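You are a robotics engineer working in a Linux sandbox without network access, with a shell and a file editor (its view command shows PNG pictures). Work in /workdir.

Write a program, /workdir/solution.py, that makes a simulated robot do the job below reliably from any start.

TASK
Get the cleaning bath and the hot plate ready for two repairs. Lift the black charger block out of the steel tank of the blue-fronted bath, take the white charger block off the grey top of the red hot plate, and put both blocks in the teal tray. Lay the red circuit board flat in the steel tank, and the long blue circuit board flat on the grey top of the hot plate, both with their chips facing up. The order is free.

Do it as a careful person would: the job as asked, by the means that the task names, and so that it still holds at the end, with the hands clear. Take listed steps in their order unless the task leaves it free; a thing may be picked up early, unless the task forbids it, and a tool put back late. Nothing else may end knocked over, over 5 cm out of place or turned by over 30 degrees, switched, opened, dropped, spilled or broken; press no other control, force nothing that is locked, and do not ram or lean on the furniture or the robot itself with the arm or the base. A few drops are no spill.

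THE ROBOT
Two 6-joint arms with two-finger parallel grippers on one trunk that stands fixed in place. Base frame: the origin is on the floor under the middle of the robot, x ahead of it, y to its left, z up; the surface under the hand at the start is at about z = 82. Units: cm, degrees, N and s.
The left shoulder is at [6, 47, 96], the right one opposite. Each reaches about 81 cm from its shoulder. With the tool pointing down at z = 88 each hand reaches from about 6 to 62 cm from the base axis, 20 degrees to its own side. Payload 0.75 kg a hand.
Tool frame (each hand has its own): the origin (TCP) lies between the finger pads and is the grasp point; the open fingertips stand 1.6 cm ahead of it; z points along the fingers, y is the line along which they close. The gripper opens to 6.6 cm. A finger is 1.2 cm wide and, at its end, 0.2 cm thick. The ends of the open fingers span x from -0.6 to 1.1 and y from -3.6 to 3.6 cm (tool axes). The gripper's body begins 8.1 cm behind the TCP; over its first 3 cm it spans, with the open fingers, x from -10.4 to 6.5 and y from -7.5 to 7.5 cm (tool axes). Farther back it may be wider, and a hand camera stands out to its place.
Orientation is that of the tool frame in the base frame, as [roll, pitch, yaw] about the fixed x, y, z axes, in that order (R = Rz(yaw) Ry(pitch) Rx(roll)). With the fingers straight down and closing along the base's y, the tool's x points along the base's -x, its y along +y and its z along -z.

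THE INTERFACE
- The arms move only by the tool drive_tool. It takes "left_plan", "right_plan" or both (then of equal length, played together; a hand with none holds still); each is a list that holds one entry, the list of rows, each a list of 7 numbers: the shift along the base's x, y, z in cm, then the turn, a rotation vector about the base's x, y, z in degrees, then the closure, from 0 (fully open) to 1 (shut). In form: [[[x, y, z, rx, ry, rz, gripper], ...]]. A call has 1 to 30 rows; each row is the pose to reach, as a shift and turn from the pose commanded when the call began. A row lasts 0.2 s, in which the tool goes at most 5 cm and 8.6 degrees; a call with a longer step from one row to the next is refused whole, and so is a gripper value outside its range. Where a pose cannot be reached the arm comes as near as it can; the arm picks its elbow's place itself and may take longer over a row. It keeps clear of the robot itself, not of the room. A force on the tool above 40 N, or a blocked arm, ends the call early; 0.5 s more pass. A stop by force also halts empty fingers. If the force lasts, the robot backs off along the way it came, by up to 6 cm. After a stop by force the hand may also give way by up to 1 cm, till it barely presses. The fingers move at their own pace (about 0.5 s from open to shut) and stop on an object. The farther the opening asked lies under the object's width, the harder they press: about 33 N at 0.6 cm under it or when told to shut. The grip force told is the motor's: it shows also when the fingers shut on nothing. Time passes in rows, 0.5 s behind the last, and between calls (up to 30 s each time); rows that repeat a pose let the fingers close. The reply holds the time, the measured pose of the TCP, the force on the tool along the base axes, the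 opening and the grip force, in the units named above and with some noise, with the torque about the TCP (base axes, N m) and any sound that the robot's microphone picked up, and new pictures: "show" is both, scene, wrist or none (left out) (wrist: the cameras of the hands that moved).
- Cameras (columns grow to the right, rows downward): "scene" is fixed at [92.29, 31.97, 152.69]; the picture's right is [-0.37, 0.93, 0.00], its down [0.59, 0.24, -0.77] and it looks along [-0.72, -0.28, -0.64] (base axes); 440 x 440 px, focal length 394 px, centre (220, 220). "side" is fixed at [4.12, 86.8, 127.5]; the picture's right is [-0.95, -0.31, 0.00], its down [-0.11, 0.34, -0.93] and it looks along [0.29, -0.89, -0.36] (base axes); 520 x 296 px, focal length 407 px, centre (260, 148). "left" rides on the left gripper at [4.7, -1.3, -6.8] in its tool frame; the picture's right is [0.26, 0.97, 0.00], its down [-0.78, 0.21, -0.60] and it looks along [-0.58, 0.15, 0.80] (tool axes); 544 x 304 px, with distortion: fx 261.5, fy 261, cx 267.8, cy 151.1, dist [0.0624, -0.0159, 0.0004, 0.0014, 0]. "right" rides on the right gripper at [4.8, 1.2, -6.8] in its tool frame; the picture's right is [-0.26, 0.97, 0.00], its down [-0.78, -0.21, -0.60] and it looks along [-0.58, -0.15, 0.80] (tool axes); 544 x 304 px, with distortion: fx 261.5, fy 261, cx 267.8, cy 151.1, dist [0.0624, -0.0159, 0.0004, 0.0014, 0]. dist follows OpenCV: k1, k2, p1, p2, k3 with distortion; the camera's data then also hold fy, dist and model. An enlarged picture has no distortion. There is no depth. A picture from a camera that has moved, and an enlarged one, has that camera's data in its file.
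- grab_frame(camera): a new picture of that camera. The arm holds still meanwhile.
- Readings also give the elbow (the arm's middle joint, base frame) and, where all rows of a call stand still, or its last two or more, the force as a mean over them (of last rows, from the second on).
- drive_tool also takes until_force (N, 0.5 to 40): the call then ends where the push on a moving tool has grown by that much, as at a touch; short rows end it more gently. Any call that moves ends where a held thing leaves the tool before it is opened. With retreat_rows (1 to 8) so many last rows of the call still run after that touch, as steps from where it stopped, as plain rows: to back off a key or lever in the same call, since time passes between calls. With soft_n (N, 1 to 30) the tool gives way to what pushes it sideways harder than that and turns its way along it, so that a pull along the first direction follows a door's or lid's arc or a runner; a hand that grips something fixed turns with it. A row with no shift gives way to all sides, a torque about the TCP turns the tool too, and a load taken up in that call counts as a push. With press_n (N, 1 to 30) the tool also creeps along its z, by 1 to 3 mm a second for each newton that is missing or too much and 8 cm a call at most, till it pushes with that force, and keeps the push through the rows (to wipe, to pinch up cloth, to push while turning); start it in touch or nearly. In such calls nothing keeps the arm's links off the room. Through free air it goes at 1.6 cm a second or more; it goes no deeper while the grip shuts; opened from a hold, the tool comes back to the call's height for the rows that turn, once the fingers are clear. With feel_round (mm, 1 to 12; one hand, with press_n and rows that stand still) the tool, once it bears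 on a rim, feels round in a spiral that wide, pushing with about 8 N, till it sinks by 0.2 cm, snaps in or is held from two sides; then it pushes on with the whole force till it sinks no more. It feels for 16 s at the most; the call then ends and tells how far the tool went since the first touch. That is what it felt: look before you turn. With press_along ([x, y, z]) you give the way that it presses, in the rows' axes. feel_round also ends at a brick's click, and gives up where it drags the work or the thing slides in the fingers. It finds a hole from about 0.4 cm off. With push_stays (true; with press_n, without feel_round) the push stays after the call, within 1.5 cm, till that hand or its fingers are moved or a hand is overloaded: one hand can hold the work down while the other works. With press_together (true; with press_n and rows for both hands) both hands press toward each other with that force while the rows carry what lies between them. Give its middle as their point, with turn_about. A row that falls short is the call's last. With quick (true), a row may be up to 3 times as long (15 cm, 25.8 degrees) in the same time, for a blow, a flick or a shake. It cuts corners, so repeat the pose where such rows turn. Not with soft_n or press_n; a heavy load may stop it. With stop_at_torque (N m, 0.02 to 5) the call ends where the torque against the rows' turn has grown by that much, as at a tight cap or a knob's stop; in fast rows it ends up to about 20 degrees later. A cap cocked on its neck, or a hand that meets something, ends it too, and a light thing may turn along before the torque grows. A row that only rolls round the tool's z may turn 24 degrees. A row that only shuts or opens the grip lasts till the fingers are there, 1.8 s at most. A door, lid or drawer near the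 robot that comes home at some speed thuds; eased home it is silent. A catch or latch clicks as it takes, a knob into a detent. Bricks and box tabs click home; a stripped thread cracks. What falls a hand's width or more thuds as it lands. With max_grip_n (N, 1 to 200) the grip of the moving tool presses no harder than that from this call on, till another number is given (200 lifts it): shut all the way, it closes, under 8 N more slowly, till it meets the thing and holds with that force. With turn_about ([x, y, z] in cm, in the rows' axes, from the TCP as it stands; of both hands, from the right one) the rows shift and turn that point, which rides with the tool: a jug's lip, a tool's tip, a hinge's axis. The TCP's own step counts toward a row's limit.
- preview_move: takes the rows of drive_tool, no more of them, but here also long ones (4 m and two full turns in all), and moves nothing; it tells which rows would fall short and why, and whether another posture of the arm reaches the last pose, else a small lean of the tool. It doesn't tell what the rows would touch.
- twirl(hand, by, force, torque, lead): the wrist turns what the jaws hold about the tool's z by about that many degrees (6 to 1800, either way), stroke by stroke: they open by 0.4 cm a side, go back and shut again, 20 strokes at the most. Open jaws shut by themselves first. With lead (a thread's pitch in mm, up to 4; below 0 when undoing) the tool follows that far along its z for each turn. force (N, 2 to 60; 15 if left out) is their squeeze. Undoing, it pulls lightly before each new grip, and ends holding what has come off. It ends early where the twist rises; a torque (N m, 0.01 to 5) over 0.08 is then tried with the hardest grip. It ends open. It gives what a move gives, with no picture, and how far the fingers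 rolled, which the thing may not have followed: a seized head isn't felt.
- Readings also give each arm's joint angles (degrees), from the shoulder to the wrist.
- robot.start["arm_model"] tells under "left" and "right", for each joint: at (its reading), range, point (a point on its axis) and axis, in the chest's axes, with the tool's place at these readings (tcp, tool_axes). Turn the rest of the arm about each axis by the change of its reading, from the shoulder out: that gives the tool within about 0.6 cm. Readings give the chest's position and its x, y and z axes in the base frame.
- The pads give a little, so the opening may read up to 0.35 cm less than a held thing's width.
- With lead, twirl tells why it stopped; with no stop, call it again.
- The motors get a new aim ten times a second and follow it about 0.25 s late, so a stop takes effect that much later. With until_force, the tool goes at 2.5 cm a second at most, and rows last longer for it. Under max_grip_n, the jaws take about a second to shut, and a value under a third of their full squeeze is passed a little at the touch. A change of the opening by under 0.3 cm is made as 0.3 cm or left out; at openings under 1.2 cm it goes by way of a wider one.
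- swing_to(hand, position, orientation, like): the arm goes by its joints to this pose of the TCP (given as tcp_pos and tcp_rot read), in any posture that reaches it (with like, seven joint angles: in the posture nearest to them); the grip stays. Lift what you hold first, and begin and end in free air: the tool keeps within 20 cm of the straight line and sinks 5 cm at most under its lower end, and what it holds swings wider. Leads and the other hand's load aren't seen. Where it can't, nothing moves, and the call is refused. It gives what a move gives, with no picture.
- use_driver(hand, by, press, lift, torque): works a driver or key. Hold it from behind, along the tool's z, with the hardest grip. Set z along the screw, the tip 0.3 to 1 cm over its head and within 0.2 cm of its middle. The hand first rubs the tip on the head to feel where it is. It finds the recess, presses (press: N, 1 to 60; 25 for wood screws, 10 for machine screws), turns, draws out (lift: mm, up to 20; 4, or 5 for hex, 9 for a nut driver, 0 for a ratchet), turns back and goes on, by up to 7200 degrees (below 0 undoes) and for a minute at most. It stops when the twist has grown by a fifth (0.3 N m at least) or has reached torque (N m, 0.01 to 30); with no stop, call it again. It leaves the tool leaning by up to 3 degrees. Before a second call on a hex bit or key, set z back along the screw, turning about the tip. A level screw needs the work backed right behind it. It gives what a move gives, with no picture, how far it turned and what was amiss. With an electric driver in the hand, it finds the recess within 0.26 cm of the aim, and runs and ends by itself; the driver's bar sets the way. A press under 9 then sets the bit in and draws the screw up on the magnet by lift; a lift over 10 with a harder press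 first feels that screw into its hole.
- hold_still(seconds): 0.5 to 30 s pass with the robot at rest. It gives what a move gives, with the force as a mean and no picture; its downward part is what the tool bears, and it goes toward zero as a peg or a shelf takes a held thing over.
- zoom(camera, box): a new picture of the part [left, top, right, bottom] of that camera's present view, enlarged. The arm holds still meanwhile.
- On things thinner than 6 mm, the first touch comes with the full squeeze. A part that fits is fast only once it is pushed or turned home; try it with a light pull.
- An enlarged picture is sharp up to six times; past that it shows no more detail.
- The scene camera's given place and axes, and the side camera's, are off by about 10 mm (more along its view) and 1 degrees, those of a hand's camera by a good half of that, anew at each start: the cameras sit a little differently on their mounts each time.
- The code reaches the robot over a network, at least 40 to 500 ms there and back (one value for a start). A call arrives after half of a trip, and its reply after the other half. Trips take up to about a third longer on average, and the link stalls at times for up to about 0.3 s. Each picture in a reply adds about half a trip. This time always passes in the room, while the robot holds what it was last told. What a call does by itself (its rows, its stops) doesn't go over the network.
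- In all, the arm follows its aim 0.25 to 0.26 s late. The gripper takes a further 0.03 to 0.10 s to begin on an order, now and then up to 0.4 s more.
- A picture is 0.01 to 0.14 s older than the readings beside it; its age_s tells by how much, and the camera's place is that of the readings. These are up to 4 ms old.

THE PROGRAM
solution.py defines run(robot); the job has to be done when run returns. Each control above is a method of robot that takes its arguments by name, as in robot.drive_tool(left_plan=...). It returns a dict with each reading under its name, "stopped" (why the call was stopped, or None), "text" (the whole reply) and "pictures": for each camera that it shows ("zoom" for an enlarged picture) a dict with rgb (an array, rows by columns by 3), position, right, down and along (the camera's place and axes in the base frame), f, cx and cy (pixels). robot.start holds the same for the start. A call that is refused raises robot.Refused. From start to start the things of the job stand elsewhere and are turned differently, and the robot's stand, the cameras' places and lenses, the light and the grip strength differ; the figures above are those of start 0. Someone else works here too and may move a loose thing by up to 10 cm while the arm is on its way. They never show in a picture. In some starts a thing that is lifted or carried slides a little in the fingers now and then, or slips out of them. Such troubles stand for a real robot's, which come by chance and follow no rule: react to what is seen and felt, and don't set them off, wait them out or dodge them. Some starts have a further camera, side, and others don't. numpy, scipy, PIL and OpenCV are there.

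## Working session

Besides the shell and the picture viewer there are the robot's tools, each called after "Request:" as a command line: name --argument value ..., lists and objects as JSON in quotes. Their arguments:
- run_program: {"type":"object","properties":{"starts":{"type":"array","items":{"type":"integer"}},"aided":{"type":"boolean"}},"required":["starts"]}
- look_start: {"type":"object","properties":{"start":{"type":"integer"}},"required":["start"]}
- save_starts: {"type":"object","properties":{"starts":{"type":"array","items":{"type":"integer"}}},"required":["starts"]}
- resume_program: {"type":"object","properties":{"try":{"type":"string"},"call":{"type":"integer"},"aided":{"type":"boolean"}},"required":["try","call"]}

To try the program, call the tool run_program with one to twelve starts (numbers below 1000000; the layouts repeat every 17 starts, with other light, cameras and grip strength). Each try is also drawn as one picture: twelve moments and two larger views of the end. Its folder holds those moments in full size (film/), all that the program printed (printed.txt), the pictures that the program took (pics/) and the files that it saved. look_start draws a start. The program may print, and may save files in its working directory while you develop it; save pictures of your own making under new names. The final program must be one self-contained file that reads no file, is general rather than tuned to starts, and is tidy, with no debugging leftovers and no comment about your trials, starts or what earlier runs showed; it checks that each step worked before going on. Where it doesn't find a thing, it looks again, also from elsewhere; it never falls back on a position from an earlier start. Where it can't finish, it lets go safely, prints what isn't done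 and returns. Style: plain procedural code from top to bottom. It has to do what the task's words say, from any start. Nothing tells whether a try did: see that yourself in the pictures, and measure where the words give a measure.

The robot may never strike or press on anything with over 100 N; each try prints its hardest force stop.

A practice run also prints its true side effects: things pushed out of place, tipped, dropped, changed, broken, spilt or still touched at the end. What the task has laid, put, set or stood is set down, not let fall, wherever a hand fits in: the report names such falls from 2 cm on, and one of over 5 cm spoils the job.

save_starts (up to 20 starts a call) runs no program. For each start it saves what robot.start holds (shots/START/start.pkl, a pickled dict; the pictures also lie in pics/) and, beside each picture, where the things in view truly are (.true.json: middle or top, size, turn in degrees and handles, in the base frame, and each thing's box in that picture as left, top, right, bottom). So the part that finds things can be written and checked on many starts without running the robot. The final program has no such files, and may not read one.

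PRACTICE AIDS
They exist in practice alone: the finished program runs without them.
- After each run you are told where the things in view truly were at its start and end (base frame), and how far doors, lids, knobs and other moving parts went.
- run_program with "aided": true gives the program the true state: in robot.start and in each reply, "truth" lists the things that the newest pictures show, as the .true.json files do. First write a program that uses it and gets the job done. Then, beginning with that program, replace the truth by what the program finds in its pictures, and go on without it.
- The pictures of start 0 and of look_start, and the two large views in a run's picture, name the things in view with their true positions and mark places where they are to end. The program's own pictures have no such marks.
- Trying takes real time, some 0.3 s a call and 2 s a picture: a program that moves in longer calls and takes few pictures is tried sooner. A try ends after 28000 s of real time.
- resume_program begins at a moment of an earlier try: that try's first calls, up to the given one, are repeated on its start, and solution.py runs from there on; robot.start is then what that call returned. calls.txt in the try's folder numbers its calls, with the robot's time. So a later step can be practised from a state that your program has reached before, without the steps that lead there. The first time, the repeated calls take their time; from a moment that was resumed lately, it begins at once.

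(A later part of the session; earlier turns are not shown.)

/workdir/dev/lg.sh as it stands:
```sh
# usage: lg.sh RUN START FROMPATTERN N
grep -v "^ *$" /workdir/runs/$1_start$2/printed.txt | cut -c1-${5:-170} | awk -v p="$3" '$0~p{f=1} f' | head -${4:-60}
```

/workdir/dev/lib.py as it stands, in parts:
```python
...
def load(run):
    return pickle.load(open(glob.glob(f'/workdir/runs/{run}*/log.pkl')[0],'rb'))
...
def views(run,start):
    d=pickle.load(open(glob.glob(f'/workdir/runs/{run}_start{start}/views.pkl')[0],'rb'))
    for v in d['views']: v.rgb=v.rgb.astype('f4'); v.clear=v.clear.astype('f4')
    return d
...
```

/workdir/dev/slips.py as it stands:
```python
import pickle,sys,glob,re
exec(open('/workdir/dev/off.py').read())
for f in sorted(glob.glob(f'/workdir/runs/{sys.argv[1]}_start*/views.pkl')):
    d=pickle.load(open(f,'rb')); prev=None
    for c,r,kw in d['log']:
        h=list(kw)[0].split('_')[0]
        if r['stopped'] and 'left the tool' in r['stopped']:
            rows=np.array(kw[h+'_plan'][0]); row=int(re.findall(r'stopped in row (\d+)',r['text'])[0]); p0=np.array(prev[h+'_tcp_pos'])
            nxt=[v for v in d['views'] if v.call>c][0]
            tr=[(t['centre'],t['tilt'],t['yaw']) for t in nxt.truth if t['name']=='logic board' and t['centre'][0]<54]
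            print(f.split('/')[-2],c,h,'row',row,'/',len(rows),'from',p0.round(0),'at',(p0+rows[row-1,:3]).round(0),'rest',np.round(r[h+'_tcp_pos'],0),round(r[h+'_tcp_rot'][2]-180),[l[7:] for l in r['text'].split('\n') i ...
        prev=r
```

Request:
run_program --starts '[37,40,42,44,52,58]' --aided true

```text
start 37: the program ran to its end; ended at 303 s after 175 calls; force stops 0; side effects: board short job tipped; board short job was dropped, not set down; logic board was let fall 12 cm into its place; picture: runs/012_start37/film.png
truly, at the start (base frame, cm): wall charger middle [36.6, 33.1, 92.5], turned -92.0 degrees; job tray middle [41.0, 5.0, 83.2], turned 0.0 degrees; wall charger middle [43.4, -26.4, 92.5], turned -16.0 degrees; logic board middle [26.7, 4.4, 82.2], turned -179.0 degrees; ultrasonic bath tank top [36.7, 33.1, 91.2], turned -90.0 degrees; logic board middle [33.1, -9.9, 82.2], turned -93.0 degrees; preheater plate top [39.0, -29.0, 91.2], turned -90.0 degrees; ultrasonic bath stop button middle [27.8, 25.4, 87.0], slid to -0.0 (shut 0.0, open 0.3); ultrasonic bath start button middle [27.8, 29.0, 87.0], slid to -0.0 (shut 0.0, open 0.3); ultrasonic bath middle [36.7, 33.1, 89.3], turned -90.0 degrees; preheater middle [39.0, -29.0, 86.6], turned -90.0 degrees; preheater heat dial middle [29.0, -29.3, 85.6], turned to 0.0 degrees (shut 0.0, open 240.0); ultrasonic bath time dial middle [27.0, 34.0, 86.5], turned to 120.0 degrees (shut 0.0, open 240.0); preheater power switch middle [29.6, -35.5, 86.0], turned to -12.0 degrees (shut -12.0, open 12.0); mended lead left plug middle [52.0, 18.6, 82.6], turned -88.0 degrees; mended lead left half middle [52.1, 12.3, 82.4]
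truly, at the end (base frame, cm): wall charger middle [36.6, 33.1, 92.5], turned -92.0 degrees; job tray middle [41.0, 4.3, 83.2], turned 2.0 degrees; wall charger middle [43.4, -26.4, 92.5], turned -16.0 degrees; logic board middle [35.9, 17.9, 84.3], turned -105.0 degrees; ultrasonic bath tank top [36.7, 33.1, 91.2], turned -90.0 degrees; logic board middle [33.1, -9.9, 82.2], turned -93.0 degrees; preheater plate top [39.0, -29.0, 91.2], turned -90.0 degrees; ultrasonic bath middle [36.7, 33.1, 89.3], turned -90.0 degrees; ultrasonic bath time dial middle [27.0, 34.0, 86.5], turned to 120.0 degrees (shut 0.0, open 240.0); ultrasonic bath cord middle [43.9, 43.1, 83.3]; preheater power switch middle [29.6, -35.5, 86.0], turned to -12.0 degrees (shut -12.0, open 12.0); preheater heat dial middle [29.0, -29.3, 85.6], turned to 0.0 degrees (shut 0.0, open 240.0); ultrasonic bath plug middle [43.5, 52.1, 84.2], turned -88.0 degrees; preheater middle [39.0, -29.0, 86.6], turned -90.0 degrees; mended lead left plug middle [52.0, 18.6, 82.6], turned -88.0 degrees; logic board middle [57.0, 36.0, 82.4], turned -95.0 degrees
truly, parts that move: ultrasonic bath stop button slides from 0 (shut) to 3 (open) mm: -0 at the start, -0 to -0 on the way, -0 at the end; ultrasonic bath start button slides from 0 (shut) to 3 (open) mm: -0 at the start, -0 to -0 on the way, -0 at the end; preheater heat dial turns from 0 (shut) to 240 (open) degrees: 0 at the start, 0 to 0 on the way, 0 at the end; ultrasonic bath time dial turns from 0 (shut) to 240 (open) degrees: 120 at the start, 120 to 120 on the way, 120 at the end; preheater power switch turns from -12 (shut) to 12 (open) degrees: -12 at the start, -12 to -12 on the way, -12 at the end; board holder screw knob turns from 0 (shut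) to 630 (open) degrees: 0 at the start, 0 to 0 on the way, 0 at the end; board holder jaw slides from 0 (shut) to 14 (open) mm: 0 at the start, 0 to 0 on the way, 0 at the end
|-113) err [-0.06  0.15 -0.05  0.48  1.84 -0.47] gap 6.61
[165   282]   find red board v[42] r14 0.00/0.00 None rise 0.0 0.1s
[166   287]     travel left (26.1,23.5,95.0|-21) -> (26.1,23.5,100.0|-21) err [ 0.11  0.01 -0.02  0.14  0.49 -0.23] gap 6.61
[168   288]   find red board v[43] r14 0.00/0.00 None rise 0.0 0.1s
[169   293]     travel left (46.9,25.1,95.0|-133) -> (46.9,25.1,100.0|-133) err [-0.29 -0.1   0.17  0.67  1.99  0.16] gap 6.61
[171   294]   find red board v[44] r14 0.00/0.00 None rise 0.0 0.1s
[173   302]     travel left (28.9,31.9,104.2|75) -> (28.9,31.9,104.2|75) err [ 0.26 -0.    0.15  1.21  0.   -0.34] gap 6.61
[175   303]   find red board v[45] r14 0.00/0.00 None rise 0.0 0.1s
[175   303] RES cl1.3 yaw0 off0.7 1 -> [([35.9, 17.9, 84.3], 90)]
                                                                                                                                                                                                                                                                                                                                                                                                                                                                                                                                                                                                                                                                                                                                                                                                                                                                                                                                                                                                                                                                                                                                                                                                                                                                                                                                                                                                                                                                                                           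                                                  ['moved? red board', 'cl1.3 yaw-35 off1.4 0 -> [([26.3, 12.5, 82.2], 180)]', '!heard', 'cl4.2 yaw-35 off2.0 1 -> [([40.8, 2.2, 82.6], 180)]', '!heard', 'cl1.3 yaw0 off0.7 1 -> [([35.9, 17.9, 84.3], 90)]'] 175 calls 46 pictures

start 40: the program ran to its end; ended at 371 s after 222 calls; force stops 0; side effects: board short job tipped; board short job was dropped, not set down; logic board was let fall 15 cm into its place; picture: runs/012_start40/film.png
truly, at the start (base frame, cm): wall charger middle [36.6, 33.1, 92.5], turned -92.0 degrees; job tray middle [41.0, 5.0, 83.2], turned 0.0 degrees; wall charger middle [40.1, -26.6, 92.5], turned -24.0 degrees; logic board middle [27.0, 9.6, 82.2], turned 117.0 degrees; ultrasonic bath tank top [36.7, 33.1, 91.2], turned -90.0 degrees; logic board middle [29.3, -13.4, 82.2], turned -66.0 degrees; preheater plate top [39.0, -29.0, 91.2], turned -90.0 degrees; preheater middle [39.0, -29.0, 86.6], turned -90.0 degrees; preheater heat dial middle [29.0, -29.3, 85.6], turned to 0.0 degrees (shut 0.0, open 240.0); ultrasonic bath start button middle [27.8, 29.0, 87.0], slid to -0.0 (shut 0.0, open 0.3); ultrasonic bath middle [36.7, 33.1, 89.3], turned -90.0 degrees; tweezers middle [52.0, -18.0, 82.4], turned -80.0 degrees; preheater power switch middle [29.6, -35.5, 86.0], turned to -12.0 degrees (shut -12.0, open 12.0); mended lead right plug middle [53.0, -7.6, 82.6], turned -88.0 degrees; ultrasonic bath time dial middle [27.0, 34.0, 86.5], turned to 120.0 degrees (shut 0.0, open 240.0); mended lead right half middle [52.9, -1.3, 82.4]
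truly, at the end (base frame, cm): wall charger middle [36.6, 33.1, 92.5], turned -92.0 degrees; job tray middle [41.0, 5.0, 83.2], turned 0.0 degrees; wall charger middle [40.1, -26.6, 92.5], turned -24.0 degrees; logic board middle [30.9, 18.6, 82.2], turned -62.0 degrees; ultrasonic bath tank top [36.7, 33.1, 91.2], turned -90.0 degrees; logic board middle [29.3, -13.4, 82.2], turned -66.0 degrees; preheater plate top [39.0, -29.0, 91.2], turned -90.0 degrees; ultrasonic bath stop button middle [27.8, 25.4, 87.0], slid to -0.0 (shut 0.0, open 0.3); ultrasonic bath start button middle [27.8, 29.0, 87.0], slid to -0.0 (shut 0.0, open 0.3); ultrasonic bath time dial middle [27.0, 34.0, 86.5], turned to 120.0 degrees (shut 0.0, open 240.0); ultrasonic bath middle [36.7, 33.1, 89.3], turned -90.0 degrees; preheater power switch middle [29.6, -35.5, 86.0], turned to -12.0 degrees (shut -12.0, open 12.0); preheater heat dial middle [29.0, -29.3, 85.6], turned to 0.0 degrees (shut 0.0, open 240.0); mended lead left plug middle [52.0, 18.6, 82.6], turned -88.0 degrees; preheater middle [39.0, -29.0, 86.6], turned -90.0 degrees; mended lead left half middle [52.1, 12.3, 82.4]
truly, parts that move: preheater heat dial turns from 0 (shut) to 240 (open) degrees: 0 at the start, 0 to 0 on the way, 0 at the end; ultrasonic bath start button slides from 0 (shut) to 3 (open) mm: -0 at the start, -0 to -0 on the way, -0 at the end; preheater power switch turns from -12 (shut) to 12 (open) degrees: -12 at the start, -12 to -12 on the way, -12 at the end; ultrasonic bath time dial turns from 0 (shut) to 240 (open) degrees: 120 at the start, 120 to 120 on the way, 120 at the end; ultrasonic bath stop button slides from 0 (shut) to 3 (open) mm: -0 at the start, -0 to -0 on the way, -0 at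 the end
p 6.59
[213   356]   find red board v[66] r14 0.50/1.00 (30.5,19.1,82.0|28) rise 0.4 0.2s
[214   360]     travel left (26.3,18.3,95.0|11) -> (26.3,18.3,100.0|11) err [-0.19  0.13  0.44 -0.47 -0.53 -0.38] gap 6.59
[216   361]   find red board v[67] r14 0.80/1.00 (30.6,18.9,82.0|28) rise 0.0 0.2s
[216   361] slide inf None None 0.2s
[216   361] trouble the left hand has no way to take the red board
[217   364]     travel left (27.8,22.1,95.0|-49) -> (27.8,22.1,100.0|-49) err [-0.17 -0.11 -0.38  0.45  1.04  0.07] gap 6.59
[219   366]   find red board v[68] r14 0.49/1.00 (30.5,18.9,82.0|28) rise 0.0 0.2s
[220   369]     travel left (26.3,18.1,95.0|11) -> (26.3,18.1,100.0|11) err [-0.28  0.24  0.43 -0.17 -0.56 -0.22] gap 6.59
[222   370]   find red board v[69] r14 0.82/1.00 (30.6,18.9,82.0|-152) rise 0.0 0.2s
[222   370] slide inf None None 0.1s
[222   370] trouble the left hand has no way to take the red board
                                                                                                                                                                                                                                                                                                                                                                                                                                                                                                                                                                                                                                                                                                                                                                                                                                                                                                                                                                                                                                                                                                                                                                                                                                                                                                                                                                                                                                                                                                                               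                              ['cl1.3 yaw-35 off3.5 0 -> [([30.9, 18.6, 82.2], 180)]'] 222 calls 70 pictures

start 42: the program ran to its end; ended at 216 s after 120 calls; force stops 0; side effects: board short job on the floor; board short job was dropped, not set down; picture: runs/012_start42/film.png
truly, at the start (base frame, cm): wall charger middle [36.6, 33.1, 92.5], turned -92.0 degrees; job tray middle [41.0, 5.0, 83.2], turned 0.0 degrees; wall charger middle [42.0, -28.1, 92.5], turned -75.0 degrees; logic board middle [27.2, 7.1, 82.2], turned -101.0 degrees; ultrasonic bath tank top [36.7, 33.0, 91.2], turned -90.0 degrees; logic board middle [27.2, -11.9, 82.2], turned 54.0 degrees; preheater plate top [39.0, -29.0, 91.2], turned -90.0 degrees; ultrasonic bath stop button middle [27.8, 25.4, 87.0], slid to -0.0 (shut 0.0, open 0.3); preheater middle [39.0, -29.0, 86.6], turned -90.0 degrees; ultrasonic bath start button middle [27.8, 29.0, 87.0], slid to -0.0 (shut 0.0, open 0.3); preheater heat dial middle [28.9, -29.3, 85.6], turned to 0.0 degrees (shut 0.0, open 240.0); ultrasonic bath middle [36.8, 33.0, 89.3], turned -90.0 degrees; tweezers middle [52.0, -18.0, 82.4], turned -80.0 degrees; mended lead right plug middle [53.0, -7.6, 82.6], turned -88.0 degrees; ultrasonic bath time dial middle [27.0, 34.0, 86.5], turned to 120.0 degrees (shut 0.0, open 240.0); preheater power switch middle [29.6, -35.5, 86.0], turned to -12.0 degrees (shut -12.0, open 12.0)
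truly, at the end (base frame, cm): wall charger middle [36.6, 33.1, 92.5], turned -92.0 degrees; job tray middle [41.0, 5.0, 83.2], turned 0.0 degrees; wall charger middle [42.0, -28.1, 92.5], turned -75.0 degrees; logic board middle [28.7, 47.9, 0.2], turned 64.0 degrees; ultrasonic bath tank top [36.7, 33.0, 91.2], turned -90.0 degrees; logic board middle [27.2, -11.9, 82.2], turned 54.0 degrees; preheater plate top [39.0, -29.0, 91.2], turned -90.0 degrees; ultrasonic bath time dial middle [27.0, 34.0, 86.5], turned to 120.0 degrees (shut 0.0, open 240.0); ultrasonic bath middle [36.8, 33.0, 89.3], turned -90.0 degrees; ultrasonic bath cord middle [43.9, 43.1, 83.3]; preheater power switch middle [29.6, -35.5, 86.0], turned to -12.0 degrees (shut -12.0, open 12.0); ultrasonic bath plug middle [43.5, 52.1, 84.2], turned -88.0 degrees; preheater heat dial middle [28.9, -29.3, 85.6], turned to 0.0 degrees (shut 0.0, open 240.0); preheater middle [39.0, -29.0, 86.6], turned -90.0 degrees; mended lead left plug middle [52.0, 18.6, 82.6], turned -88.0 degrees; logic board middle [57.0, 36.0, 82.4], turned -95.0 degrees
truly, parts that move: ultrasonic bath stop button slides from 0 (shut) to 3 (open) mm: -0 at the start, -0 to -0 on the way, -0 at the end; ultrasonic bath start button slides from 0 (shut) to 3 (open) mm: -0 at the start, -0 to -0 on the way, -0 at the end; preheater heat dial turns from 0 (shut) to 240 (open) degrees: 0 at the start, 0 to 0 on the way, 0 at the end; ultrasonic bath time dial turns from 0 (shut) to 240 (open) degrees: 120 at the start, 120 to 120 on the way, 120 at the end; preheater power switch turns from -12 (shut) to 12 (open) degrees: -12 at the start, -12 to -12 on the way, -12 at the end; board holder screw knob turns from 0 (shut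) to 630 (open) degrees: 0 at the start, 0 to 0 on the way, 0 at the end; board holder jaw slides from 0 (shut) to 14 (open) mm: 0 at the start, 0 to 0 on the way, 0 at the end
5.8,-3.6,95.0|-5) -> (25.8,-3.6,95.0|-5) err [ 0.08  0.14  0.09  0.7  -0.75 -0.25] gap 6.59
[107   188]   find red board v[31] r14 0.00/0.00 None rise 0.0 0.1s
[108   193]     travel left (47.6,4.4,91.8|-113) -> (47.6,4.4,91.8|-113) err [-0.2  -0.02 -0.07 -0.14  1.02 -0.08] gap 6.59
[110   194]   find red board v[32] r14 0.00/0.00 None rise 0.0 0.1s
[111   199]     travel left (26.1,23.5,95.0|-21) -> (26.1,23.5,100.0|-21) err [ 0.08 -0.18 -0.05  0.55  0.08  0.02] gap 6.59
[113   200]   find red board v[33] r14 0.00/0.00 None rise 0.0 0.1s
[114   205]     travel left (46.9,25.1,95.0|-133) -> (46.9,25.1,100.0|-133) err [-0.22  0.03  0.26 -0.31  1.61  0.16] gap 6.59
[116   206]   find red board v[34] r14 0.00/0.00 None rise 0.0 0.1s
[118   214]     travel left (28.9,31.9,95.0|75) -> (28.9,31.9,100.0|75) err [ 0.08 -0.08  0.03  1.85  0.78 -0.21] gap 6.59
[120   215]   find red board v[35] r14 0.00/0.00 None rise 0.0 0.1s
                                                                                                                                                                                                                                                                                                                                                                                                                                                                                                                                                                                                                                                                                                                                                                                                                                                                                                                                                                                                                                                                                                                                                                                                                                                                                                                                            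                                                                                                                                                                                                                 ['! the held thing left the tool;', '!heard'] 120 calls 36 pictures

start 44: the program ran to its end; ended at 188 s after 136 calls; force stops 0; side effects: board short job tipped; board short job was dropped, not set down; logic board was let fall 18 cm into its place; picture: runs/012_start44/film.png
truly, at the start (base frame, cm): wall charger middle [36.6, 33.1, 92.5], turned -92.0 degrees; job tray middle [41.0, 5.0, 83.2], turned 0.0 degrees; wall charger middle [41.3, -30.8, 92.5], turned -84.0 degrees; logic board middle [29.1, 4.5, 82.2], turned -25.0 degrees; ultrasonic bath tank top [36.7, 33.1, 91.2], turned -90.0 degrees; logic board middle [33.9, -16.2, 82.2], turned 93.0 degrees; preheater plate top [39.0, -29.0, 91.2], turned -90.0 degrees; ultrasonic bath stop button middle [27.8, 25.4, 87.0], slid to -0.0 (shut 0.0, open 0.3); preheater heat dial middle [29.0, -29.3, 85.6], turned to 0.0 degrees (shut 0.0, open 240.0); ultrasonic bath start button middle [27.8, 29.0, 87.0], slid to -0.0 (shut 0.0, open 0.3); preheater middle [39.0, -29.0, 86.6], turned -90.0 degrees; ultrasonic bath middle [36.7, 33.1, 89.3], turned -90.0 degrees; ultrasonic bath time dial middle [27.0, 34.0, 86.5], turned to 120.0 degrees (shut 0.0, open 240.0); preheater power switch middle [29.6, -35.5, 86.0], turned to -12.0 degrees (shut -12.0, open 12.0); tweezers middle [52.0, -18.0, 82.4], turned -80.0 degrees; mended lead right plug middle [53.0, -7.6, 82.6], turned -88.0 degrees
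truly, at the end (base frame, cm): wall charger middle [36.6, 33.1, 92.5], turned -92.0 degrees; job tray middle [41.0, 5.0, 83.2], turned 0.0 degrees; wall charger middle [41.3, -30.8, 92.5], turned -84.0 degrees; logic board middle [28.3, 17.7, 82.2], turned -80.0 degrees; ultrasonic bath tank top [36.7, 33.1, 91.2], turned -90.0 degrees; logic board middle [33.9, -16.2, 82.2], turned 93.0 degrees; preheater plate top [39.0, -29.0, 91.2], turned -90.0 degrees; ultrasonic bath stop button middle [27.8, 25.4, 87.0], slid to -0.0 (shut 0.0, open 0.3); ultrasonic bath middle [36.7, 33.1, 89.3], turned -90.0 degrees; preheater power switch middle [29.6, -35.5, 86.0], turned to -12.0 degrees (shut -12.0, open 12.0); preheater heat dial middle [29.0, -29.3, 85.6], turned to 0.0 degrees (shut 0.0, open 240.0); preheater middle [39.0, -29.0, 86.6], turned -90.0 degrees; mended lead left plug middle [52.0, 18.6, 82.6], turned -88.0 degrees; mended lead left half middle [52.1, 12.3, 82.4]; ultrasonic bath cord middle [43.9, 43.1, 83.3]; sleeved splice middle [52.5, 5.5, 82.6], turned -88.0 degrees
truly, parts that move: ultrasonic bath stop button slides from 0 (shut) to 3 (open) mm: -0 at the start, -0 to -0 on the way, -0 at the end; preheater heat dial turns from 0 (shut) to 240 (open) degrees: 0 at the start, 0 to 0 on the way, 0 at the end; ultrasonic bath start button slides from 0 (shut) to 3 (open) mm: -0 at the start, -0 to -0 on the way, -0 at the end; ultrasonic bath time dial turns from 0 (shut) to 240 (open) degrees: 120 at the start, 120 to 120 on the way, 120 at the end; preheater power switch turns from -12 (shut) to 12 (open) degrees: -12 at the start, -12 to -12 on the way, -12 at the end
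25.3,21.2,95.0|-53) -> (25.3,21.2,100.0|-53) err [-0.18  0.19  0.03  0.21  1.4   0.3 ] gap 6.6
[130   181]   find red board v[38] r14 0.91/1.00 (27.9,17.9,82.0|-171) rise 0.0 0.2s
[130   181] slide inf None None 0.1s
[130   181] trouble the left hand has no way to take the red board
[131   183]     travel left (25.3,21.2,95.0|-53) -> (25.3,21.2,100.0|-53) err [-0.17  0.21 -0.08  0.21  1.4   0.2 ] gap 6.6
[133   185]   find red board v[39] r14 0.90/1.00 (27.9,17.9,82.0|-171) rise 0.0 0.2s
[133   185] slide inf None None 0.1s
[133   185] trouble the left hand has no way to take the red board
[134   186]     travel left (25.3,21.2,95.0|-53) -> (25.3,21.2,100.0|-53) err [-0.18  0.23 -0.06  0.21  1.4   0.2 ] gap 6.6
[136   188]   find red board v[40] r14 0.91/1.00 (27.9,17.9,82.0|-171) rise 0.0 0.2s
[136   188] slide inf None None 0.1s
[136   188] trouble the left hand has no way to take the red board
                                                                                                                                                                                                                                                                                                                                                                                                                                                                                                                                                                                                                                                                                                                                                                                                                                                                                                                                                                                                                                                                                                                                                                                                                                                                                                                                                                                                                                                                                                                                                  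           ['!heard', 'cl4.2 yaw-35 off3.0 1 -> [([28.3, 17.7, 82.2], 180)]'] 136 calls 41 pictures

start 52: the program ran to its end; ended at 270 s after 162 calls; force stops 0; side effects: board short job was dropped, not set down; logic board was let fall 18 cm into its place; picture: runs/012_start52/film.png
truly, at the start (base frame, cm): wall charger middle [41.6, 33.1, 92.5], turned -92.0 degrees; job tray middle [46.0, 5.0, 83.2], turned 0.0 degrees; wall charger middle [38.5, -31.2, 92.5], turned -146.0 degrees; logic board middle [32.4, 6.8, 82.2], turned 145.0 degrees; ultrasonic bath tank top [41.7, 33.1, 91.2], turned -90.0 degrees; logic board middle [32.0, -12.8, 82.2], turned 161.0 degrees; preheater plate top [44.0, -29.0, 91.2], turned -90.0 degrees; ultrasonic bath stop button middle [32.8, 25.4, 87.0], slid to -0.0 (shut 0.0, open 0.3); ultrasonic bath start button middle [32.8, 29.0, 87.0], slid to -0.0 (shut 0.0, open 0.3); preheater heat dial middle [34.0, -29.3, 85.6], turned to 0.0 degrees (shut 0.0, open 240.0); ultrasonic bath middle [41.7, 33.1, 89.3], turned -90.0 degrees; ultrasonic bath time dial middle [32.0, 34.0, 86.5], turned to 120.0 degrees (shut 0.0, open 240.0); preheater middle [44.0, -29.0, 86.6], turned -90.0 degrees; preheater power switch middle [34.6, -35.5, 86.0], turned to -12.0 degrees (shut -12.0, open 12.0); mended lead left half middle [57.1, 12.3, 82.4]; mended lead left plug middle [57.0, 18.6, 82.6], turned -88.0 degrees
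truly, at the end (base frame, cm): wall charger middle [41.6, 33.1, 92.5], turned -92.0 degrees; job tray middle [46.0, 5.0, 83.2], turned 0.0 degrees; wall charger middle [38.5, -31.2, 92.5], turned -146.0 degrees; logic board middle [41.3, 18.1, 82.2], turned 101.0 degrees; ultrasonic bath tank top [41.7, 33.1, 91.2], turned -90.0 degrees; logic board middle [32.0, -12.8, 82.2], turned 161.0 degrees; preheater plate top [44.0, -29.0, 91.2], turned -90.0 degrees; ultrasonic bath middle [41.7, 33.1, 89.3], turned -90.0 degrees; ultrasonic bath time dial middle [32.0, 34.0, 86.5], turned to 120.0 degrees (shut 0.0, open 240.0); mended lead left plug middle [57.0, 18.6, 82.6], turned -88.0 degrees; mended lead left half middle [57.1, 12.3, 82.4]; preheater power switch middle [34.6, -35.5, 86.0], turned to -12.0 degrees (shut -12.0, open 12.0); preheater heat dial middle [34.0, -29.3, 85.6], turned to 0.0 degrees (shut 0.0, open 240.0); sleeved splice middle [57.5, 5.5, 82.6], turned -88.0 degrees; ultrasonic bath cord middle [48.9, 43.1, 83.3]; logic board middle [62.0, 36.0, 82.4], turned -95.0 degrees
truly, parts that move: ultrasonic bath stop button slides from 0 (shut) to 3 (open) mm: -0 at the start, -0 to -0 on the way, -0 at the end; ultrasonic bath start button slides from 0 (shut) to 3 (open) mm: -0 at the start, -0 to -0 on the way, -0 at the end; preheater heat dial turns from 0 (shut) to 240 (open) degrees: 0 at the start, 0 to 0 on the way, 0 at the end; ultrasonic bath time dial turns from 0 (shut) to 240 (open) degrees: 120 at the start, 120 to 120 on the way, 120 at the end; preheater power switch turns from -12 (shut) to 12 (open) degrees: -12 at the start, -12 to -12 on the way, -12 at the end
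  1.49  0.06] gap 6.58
[156   262]   find red board v[41] r14 0.97/1.00 (40.5,17.9,82.0|-168) rise 0.4 0.3s
[156   262] slide inf None None 0.1s
[156   262] trouble the left hand has no way to take the red board
[157   264]     travel left (37.2,20.6,95.0|-40) -> (37.2,20.6,100.0|-40) err [-0.29  0.09 -0.48  0.12  1.49 -0.03] gap 6.58
[159   266]   find red board v[42] r14 0.95/1.00 (40.5,17.8,82.0|-168) rise 0.4 0.3s
[159   266] slide inf None None 0.1s
[159   266] trouble the left hand has no way to take the red board
[160   268]     travel left (37.3,20.6,95.0|-40) -> (37.3,20.6,100.0|-40) err [-0.25  0.11 -0.35 -0.01  1.34  0.01] gap 6.58
[162   270]   find red board v[43] r14 0.93/1.00 (40.5,17.9,82.0|-168) rise 0.4 0.3s
[162   270] slide inf None None 0.1s
[162   270] trouble the left hand has no way to take the red board
                                                                                                                                                                                                                                                                                                                                                                                                                                                                                                                                                                                                                                                                                                                                                                                                                                                                                                                                                                                                                                                                                                                                                                                                                                                                                                                                                                                                                                                                                                                                                             ['moved?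 red board', 'cl1.3 yaw-35 off1.9 0 -> [([35.2, 11.6, 82.2], 180)]', 'slid', 'cl4.2 yaw0 off0.5 0 -> [([41.3, 18.1, 82.2], 0)]'] 162 calls 44 pictures

start 58: the program ran to its end; ended at 165 s after 123 calls; force stops 0; side effects: board short job tipped; board short job was dropped, not set down; logic board was let fall 14 cm into its place; picture: runs/012_start58/film.png
truly, at the start (base frame, cm): wall charger middle [41.6, 33.1, 92.5], turned -92.0 degrees; job tray middle [46.0, 5.0, 83.2], turned 0.0 degrees; wall charger middle [50.0, -24.8, 92.5], turned 34.0 degrees; logic board middle [32.8, 8.5, 82.2], turned 98.0 degrees; ultrasonic bath tank top [41.7, 33.1, 91.2], turned -90.0 degrees; logic board middle [31.4, -9.1, 82.2], turned -175.0 degrees; preheater plate top [44.0, -29.0, 91.2], turned -90.0 degrees; ultrasonic bath stop button middle [32.8, 25.4, 87.0], slid to -0.0 (shut 0.0, open 0.3); ultrasonic bath start button middle [32.8, 29.0, 87.0], slid to -0.0 (shut 0.0, open 0.3); preheater heat dial middle [34.0, -29.3, 85.6], turned to 0.0 degrees (shut 0.0, open 240.0); ultrasonic bath middle [41.7, 33.1, 89.3], turned -90.0 degrees; preheater middle [44.0, -29.0, 86.6], turned -90.0 degrees; ultrasonic bath time dial middle [32.0, 34.0, 86.5], turned to 120.0 degrees (shut 0.0, open 240.0); preheater power switch middle [34.6, -35.5, 86.0], turned to -12.0 degrees (shut -12.0, open 12.0); mended lead right plug middle [58.0, -7.6, 82.6], turned -88.0 degrees; tweezers middle [57.0, -18.0, 82.4], turned -80.0 degrees
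truly, at the end (base frame, cm): wall charger middle [41.6, 33.1, 92.5], turned -92.0 degrees; job tray middle [46.0, 5.0, 83.2], turned 0.0 degrees; wall charger middle [50.0, -24.8, 92.5], turned 34.0 degrees; logic board middle [39.5, 17.6, 82.2], turned -78.0 degrees; ultrasonic bath tank top [41.7, 33.1, 91.2], turned -90.0 degrees; logic board middle [31.4, -9.1, 82.2], turned -175.0 degrees; preheater plate top [44.0, -29.0, 91.2], turned -90.0 degrees; ultrasonic bath stop button middle [32.8, 25.4, 87.0], slid to -0.0 (shut 0.0, open 0.3); ultrasonic bath start button middle [32.8, 29.0, 87.0], slid to -0.0 (shut 0.0, open 0.3); ultrasonic bath middle [41.7, 33.1, 89.3], turned -90.0 degrees; ultrasonic bath time dial middle [32.0, 34.0, 86.5], turned to 120.0 degrees (shut 0.0, open 240.0); mended lead left plug middle [57.0, 18.6, 82.6], turned -88.0 degrees; mended lead left half middle [57.1, 12.3, 82.4]; preheater power switch middle [34.6, -35.5, 86.0], turned to -12.0 degrees (shut -12.0, open 12.0); preheater heat dial middle [34.0, -29.3, 85.6], turned to 0.0 degrees (shut 0.0, open 240.0); sleeved splice middle [57.5, 5.5, 82.6], turned -88.0 degrees
truly, parts that move: ultrasonic bath stop button slides from 0 (shut) to 3 (open) mm: -0 at the start, -0 to -0 on the way, -0 at the end; ultrasonic bath start button slides from 0 (shut) to 3 (open) mm: -0 at the start, -0 to -0 on the way, -0 at the end; preheater heat dial turns from 0 (shut) to 240 (open) degrees: 0 at the start, 0 to 0 on the way, 0 at the end; ultrasonic bath time dial turns from 0 (shut) to 240 (open) degrees: 120 at the start, 120 to 120 on the way, 120 at the end; preheater power switch turns from -12 (shut) to 12 (open) degrees: -12 at the start, -12 to -12 on the way, -12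 at the end
l left (35.6,18.3,95.0|-44) -> (35.6,18.3,100.0|-44) err [-0.2   0.13 -0.29 -0.    1.54 -0.19] gap 6.6
[117   158]   find red board v[34] r14 0.83/1.00 (38.5,15.5,82.0|9) rise 0.4 0.3s
[117   158] slide inf None None 0.1s
[117   158] trouble the left hand has no way to take the red board
[118   160]     travel left (35.5,18.4,95.0|-44) -> (35.5,18.4,100.0|-44) err [-0.07  0.05 -0.34 -0.07  1.47 -0.15] gap 6.6
[120   162]   find red board v[35] r14 0.84/1.00 (38.6,15.4,82.0|9) rise 0.4 0.3s
[120   162] slide inf None None 0.1s
[120   162] trouble the left hand has no way to take the red board
[121   164]     travel left (35.5,18.3,95.0|-44) -> (35.5,18.3,100.0|-44) err [-0.18  0.18 -0.41  0.14  1.68 -0.13] gap 6.6
[123   165]   find red board v[36] r14 0.82/1.00 (38.6,15.5,82.0|-171) rise 0.4 0.3s
[123   165] slide inf None None 0.1s
[123   165] trouble the left hand has no way to take the red board
                                                                                                                                                                                                                                                                                                                                                                                                                                                                                                                                                                                                                                                                                                                                                                                                                                                                                                                                                                                                                                                                                                                                                                                                                                                                                                                                                                                                                                                                                                                                    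                         ['!heard', 'cl1.3 yaw0 off0.8 1 -> [([39.5, 17.6, 82.2], 180)]'] 123 calls 37 pictures
```

```bash
cd /workdir && python3 dev/slips.py 012; sh dev/lg.sh 012 42 "squeezed" 8 200; python3 - <<'E'
exec(open('/workdir/dev/off.py').read())
for f in ('012_start42','011_start29','010_start5'):
    d=pickle.load(open(f'runs/{f}/views.pkl','rb'))
    for i,(c,r,kw) in enumerate(d['log']):
        if r['stopped'] and 'left the tool' in r['stopped']:
            print(f,c,r['left_finger_gap'],r['stopped'][:260],[ [l for l in x[1]['text'].split('\n') if 'heard' in l] for x in d['log'][i:i+3]], round(r['clock']-d['log'][i-1][1]['clock'],2))
E
```

```text
012_start42 56 left row 14 / 14 from [28.  7. 84.] at [ 35.  18. 103.] rest [ 35.  18. 101.] -38 ['thud'] [([28.7, 47.9, 0.2], 0, 64.0), ([27.2, -11.9, 82.2], 0, 54.0)]
[ 55    92]     squeezed 4.48 32.4 (26.8,5.9,82.0|-14) F [-7.1, 9.7, 9.3]
[ 56    96] !! TEXT ['heard: thud', 'stopped in row 14 (left hand): the held thing left the tool; the commanded pose is now the measured one']
[ 56    96] trouble the left hand fell short of its aim (stopped in row 14 (left hand): the held thing left the tool; the commanded pose is now the measured one)
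[ 57    97] !! TEXT ['heard: thud, thud']
[ 57    97]     opening 5.6 gap 5.63 0.0 (34.0,16.8,99.9|-38)
[ 59   101]     opening 6.6 gap 6.59 0.1 (34.0,16.8,105.8|-38)
[ 59   101] let go
[ 60   103]     travel left (31.0,20.1,95.0|-47) -> (31.0,20.1,100.0|-47) err [ 0.   -0.07 -0.49  0.61  0.81  0.27] gap 6.59
012_start42 56 3.52 stopped in row 14 (left hand): the held thing left the tool; the commanded pose is now the measured one [['heard: thud'], ['heard: thud, thud'], []] 4.1
011_start29 411 3.54 stopped in row 12 (left hand): the held thing left the tool; the commanded pose is now the measured one [[], [], []] 3.5
011_start29 499 3.52 stopped in row 11 (left hand): the held thing left the tool; the commanded pose is now the measured one [['heard: thud, thud, thud'], [], []] 3.4
010_start5 156 3.54 stopped in row 14 (left hand): the held thing left the tool; the commanded pose is now the measured one [['heard: thud, thud, thud'], [], []] 4.0
```

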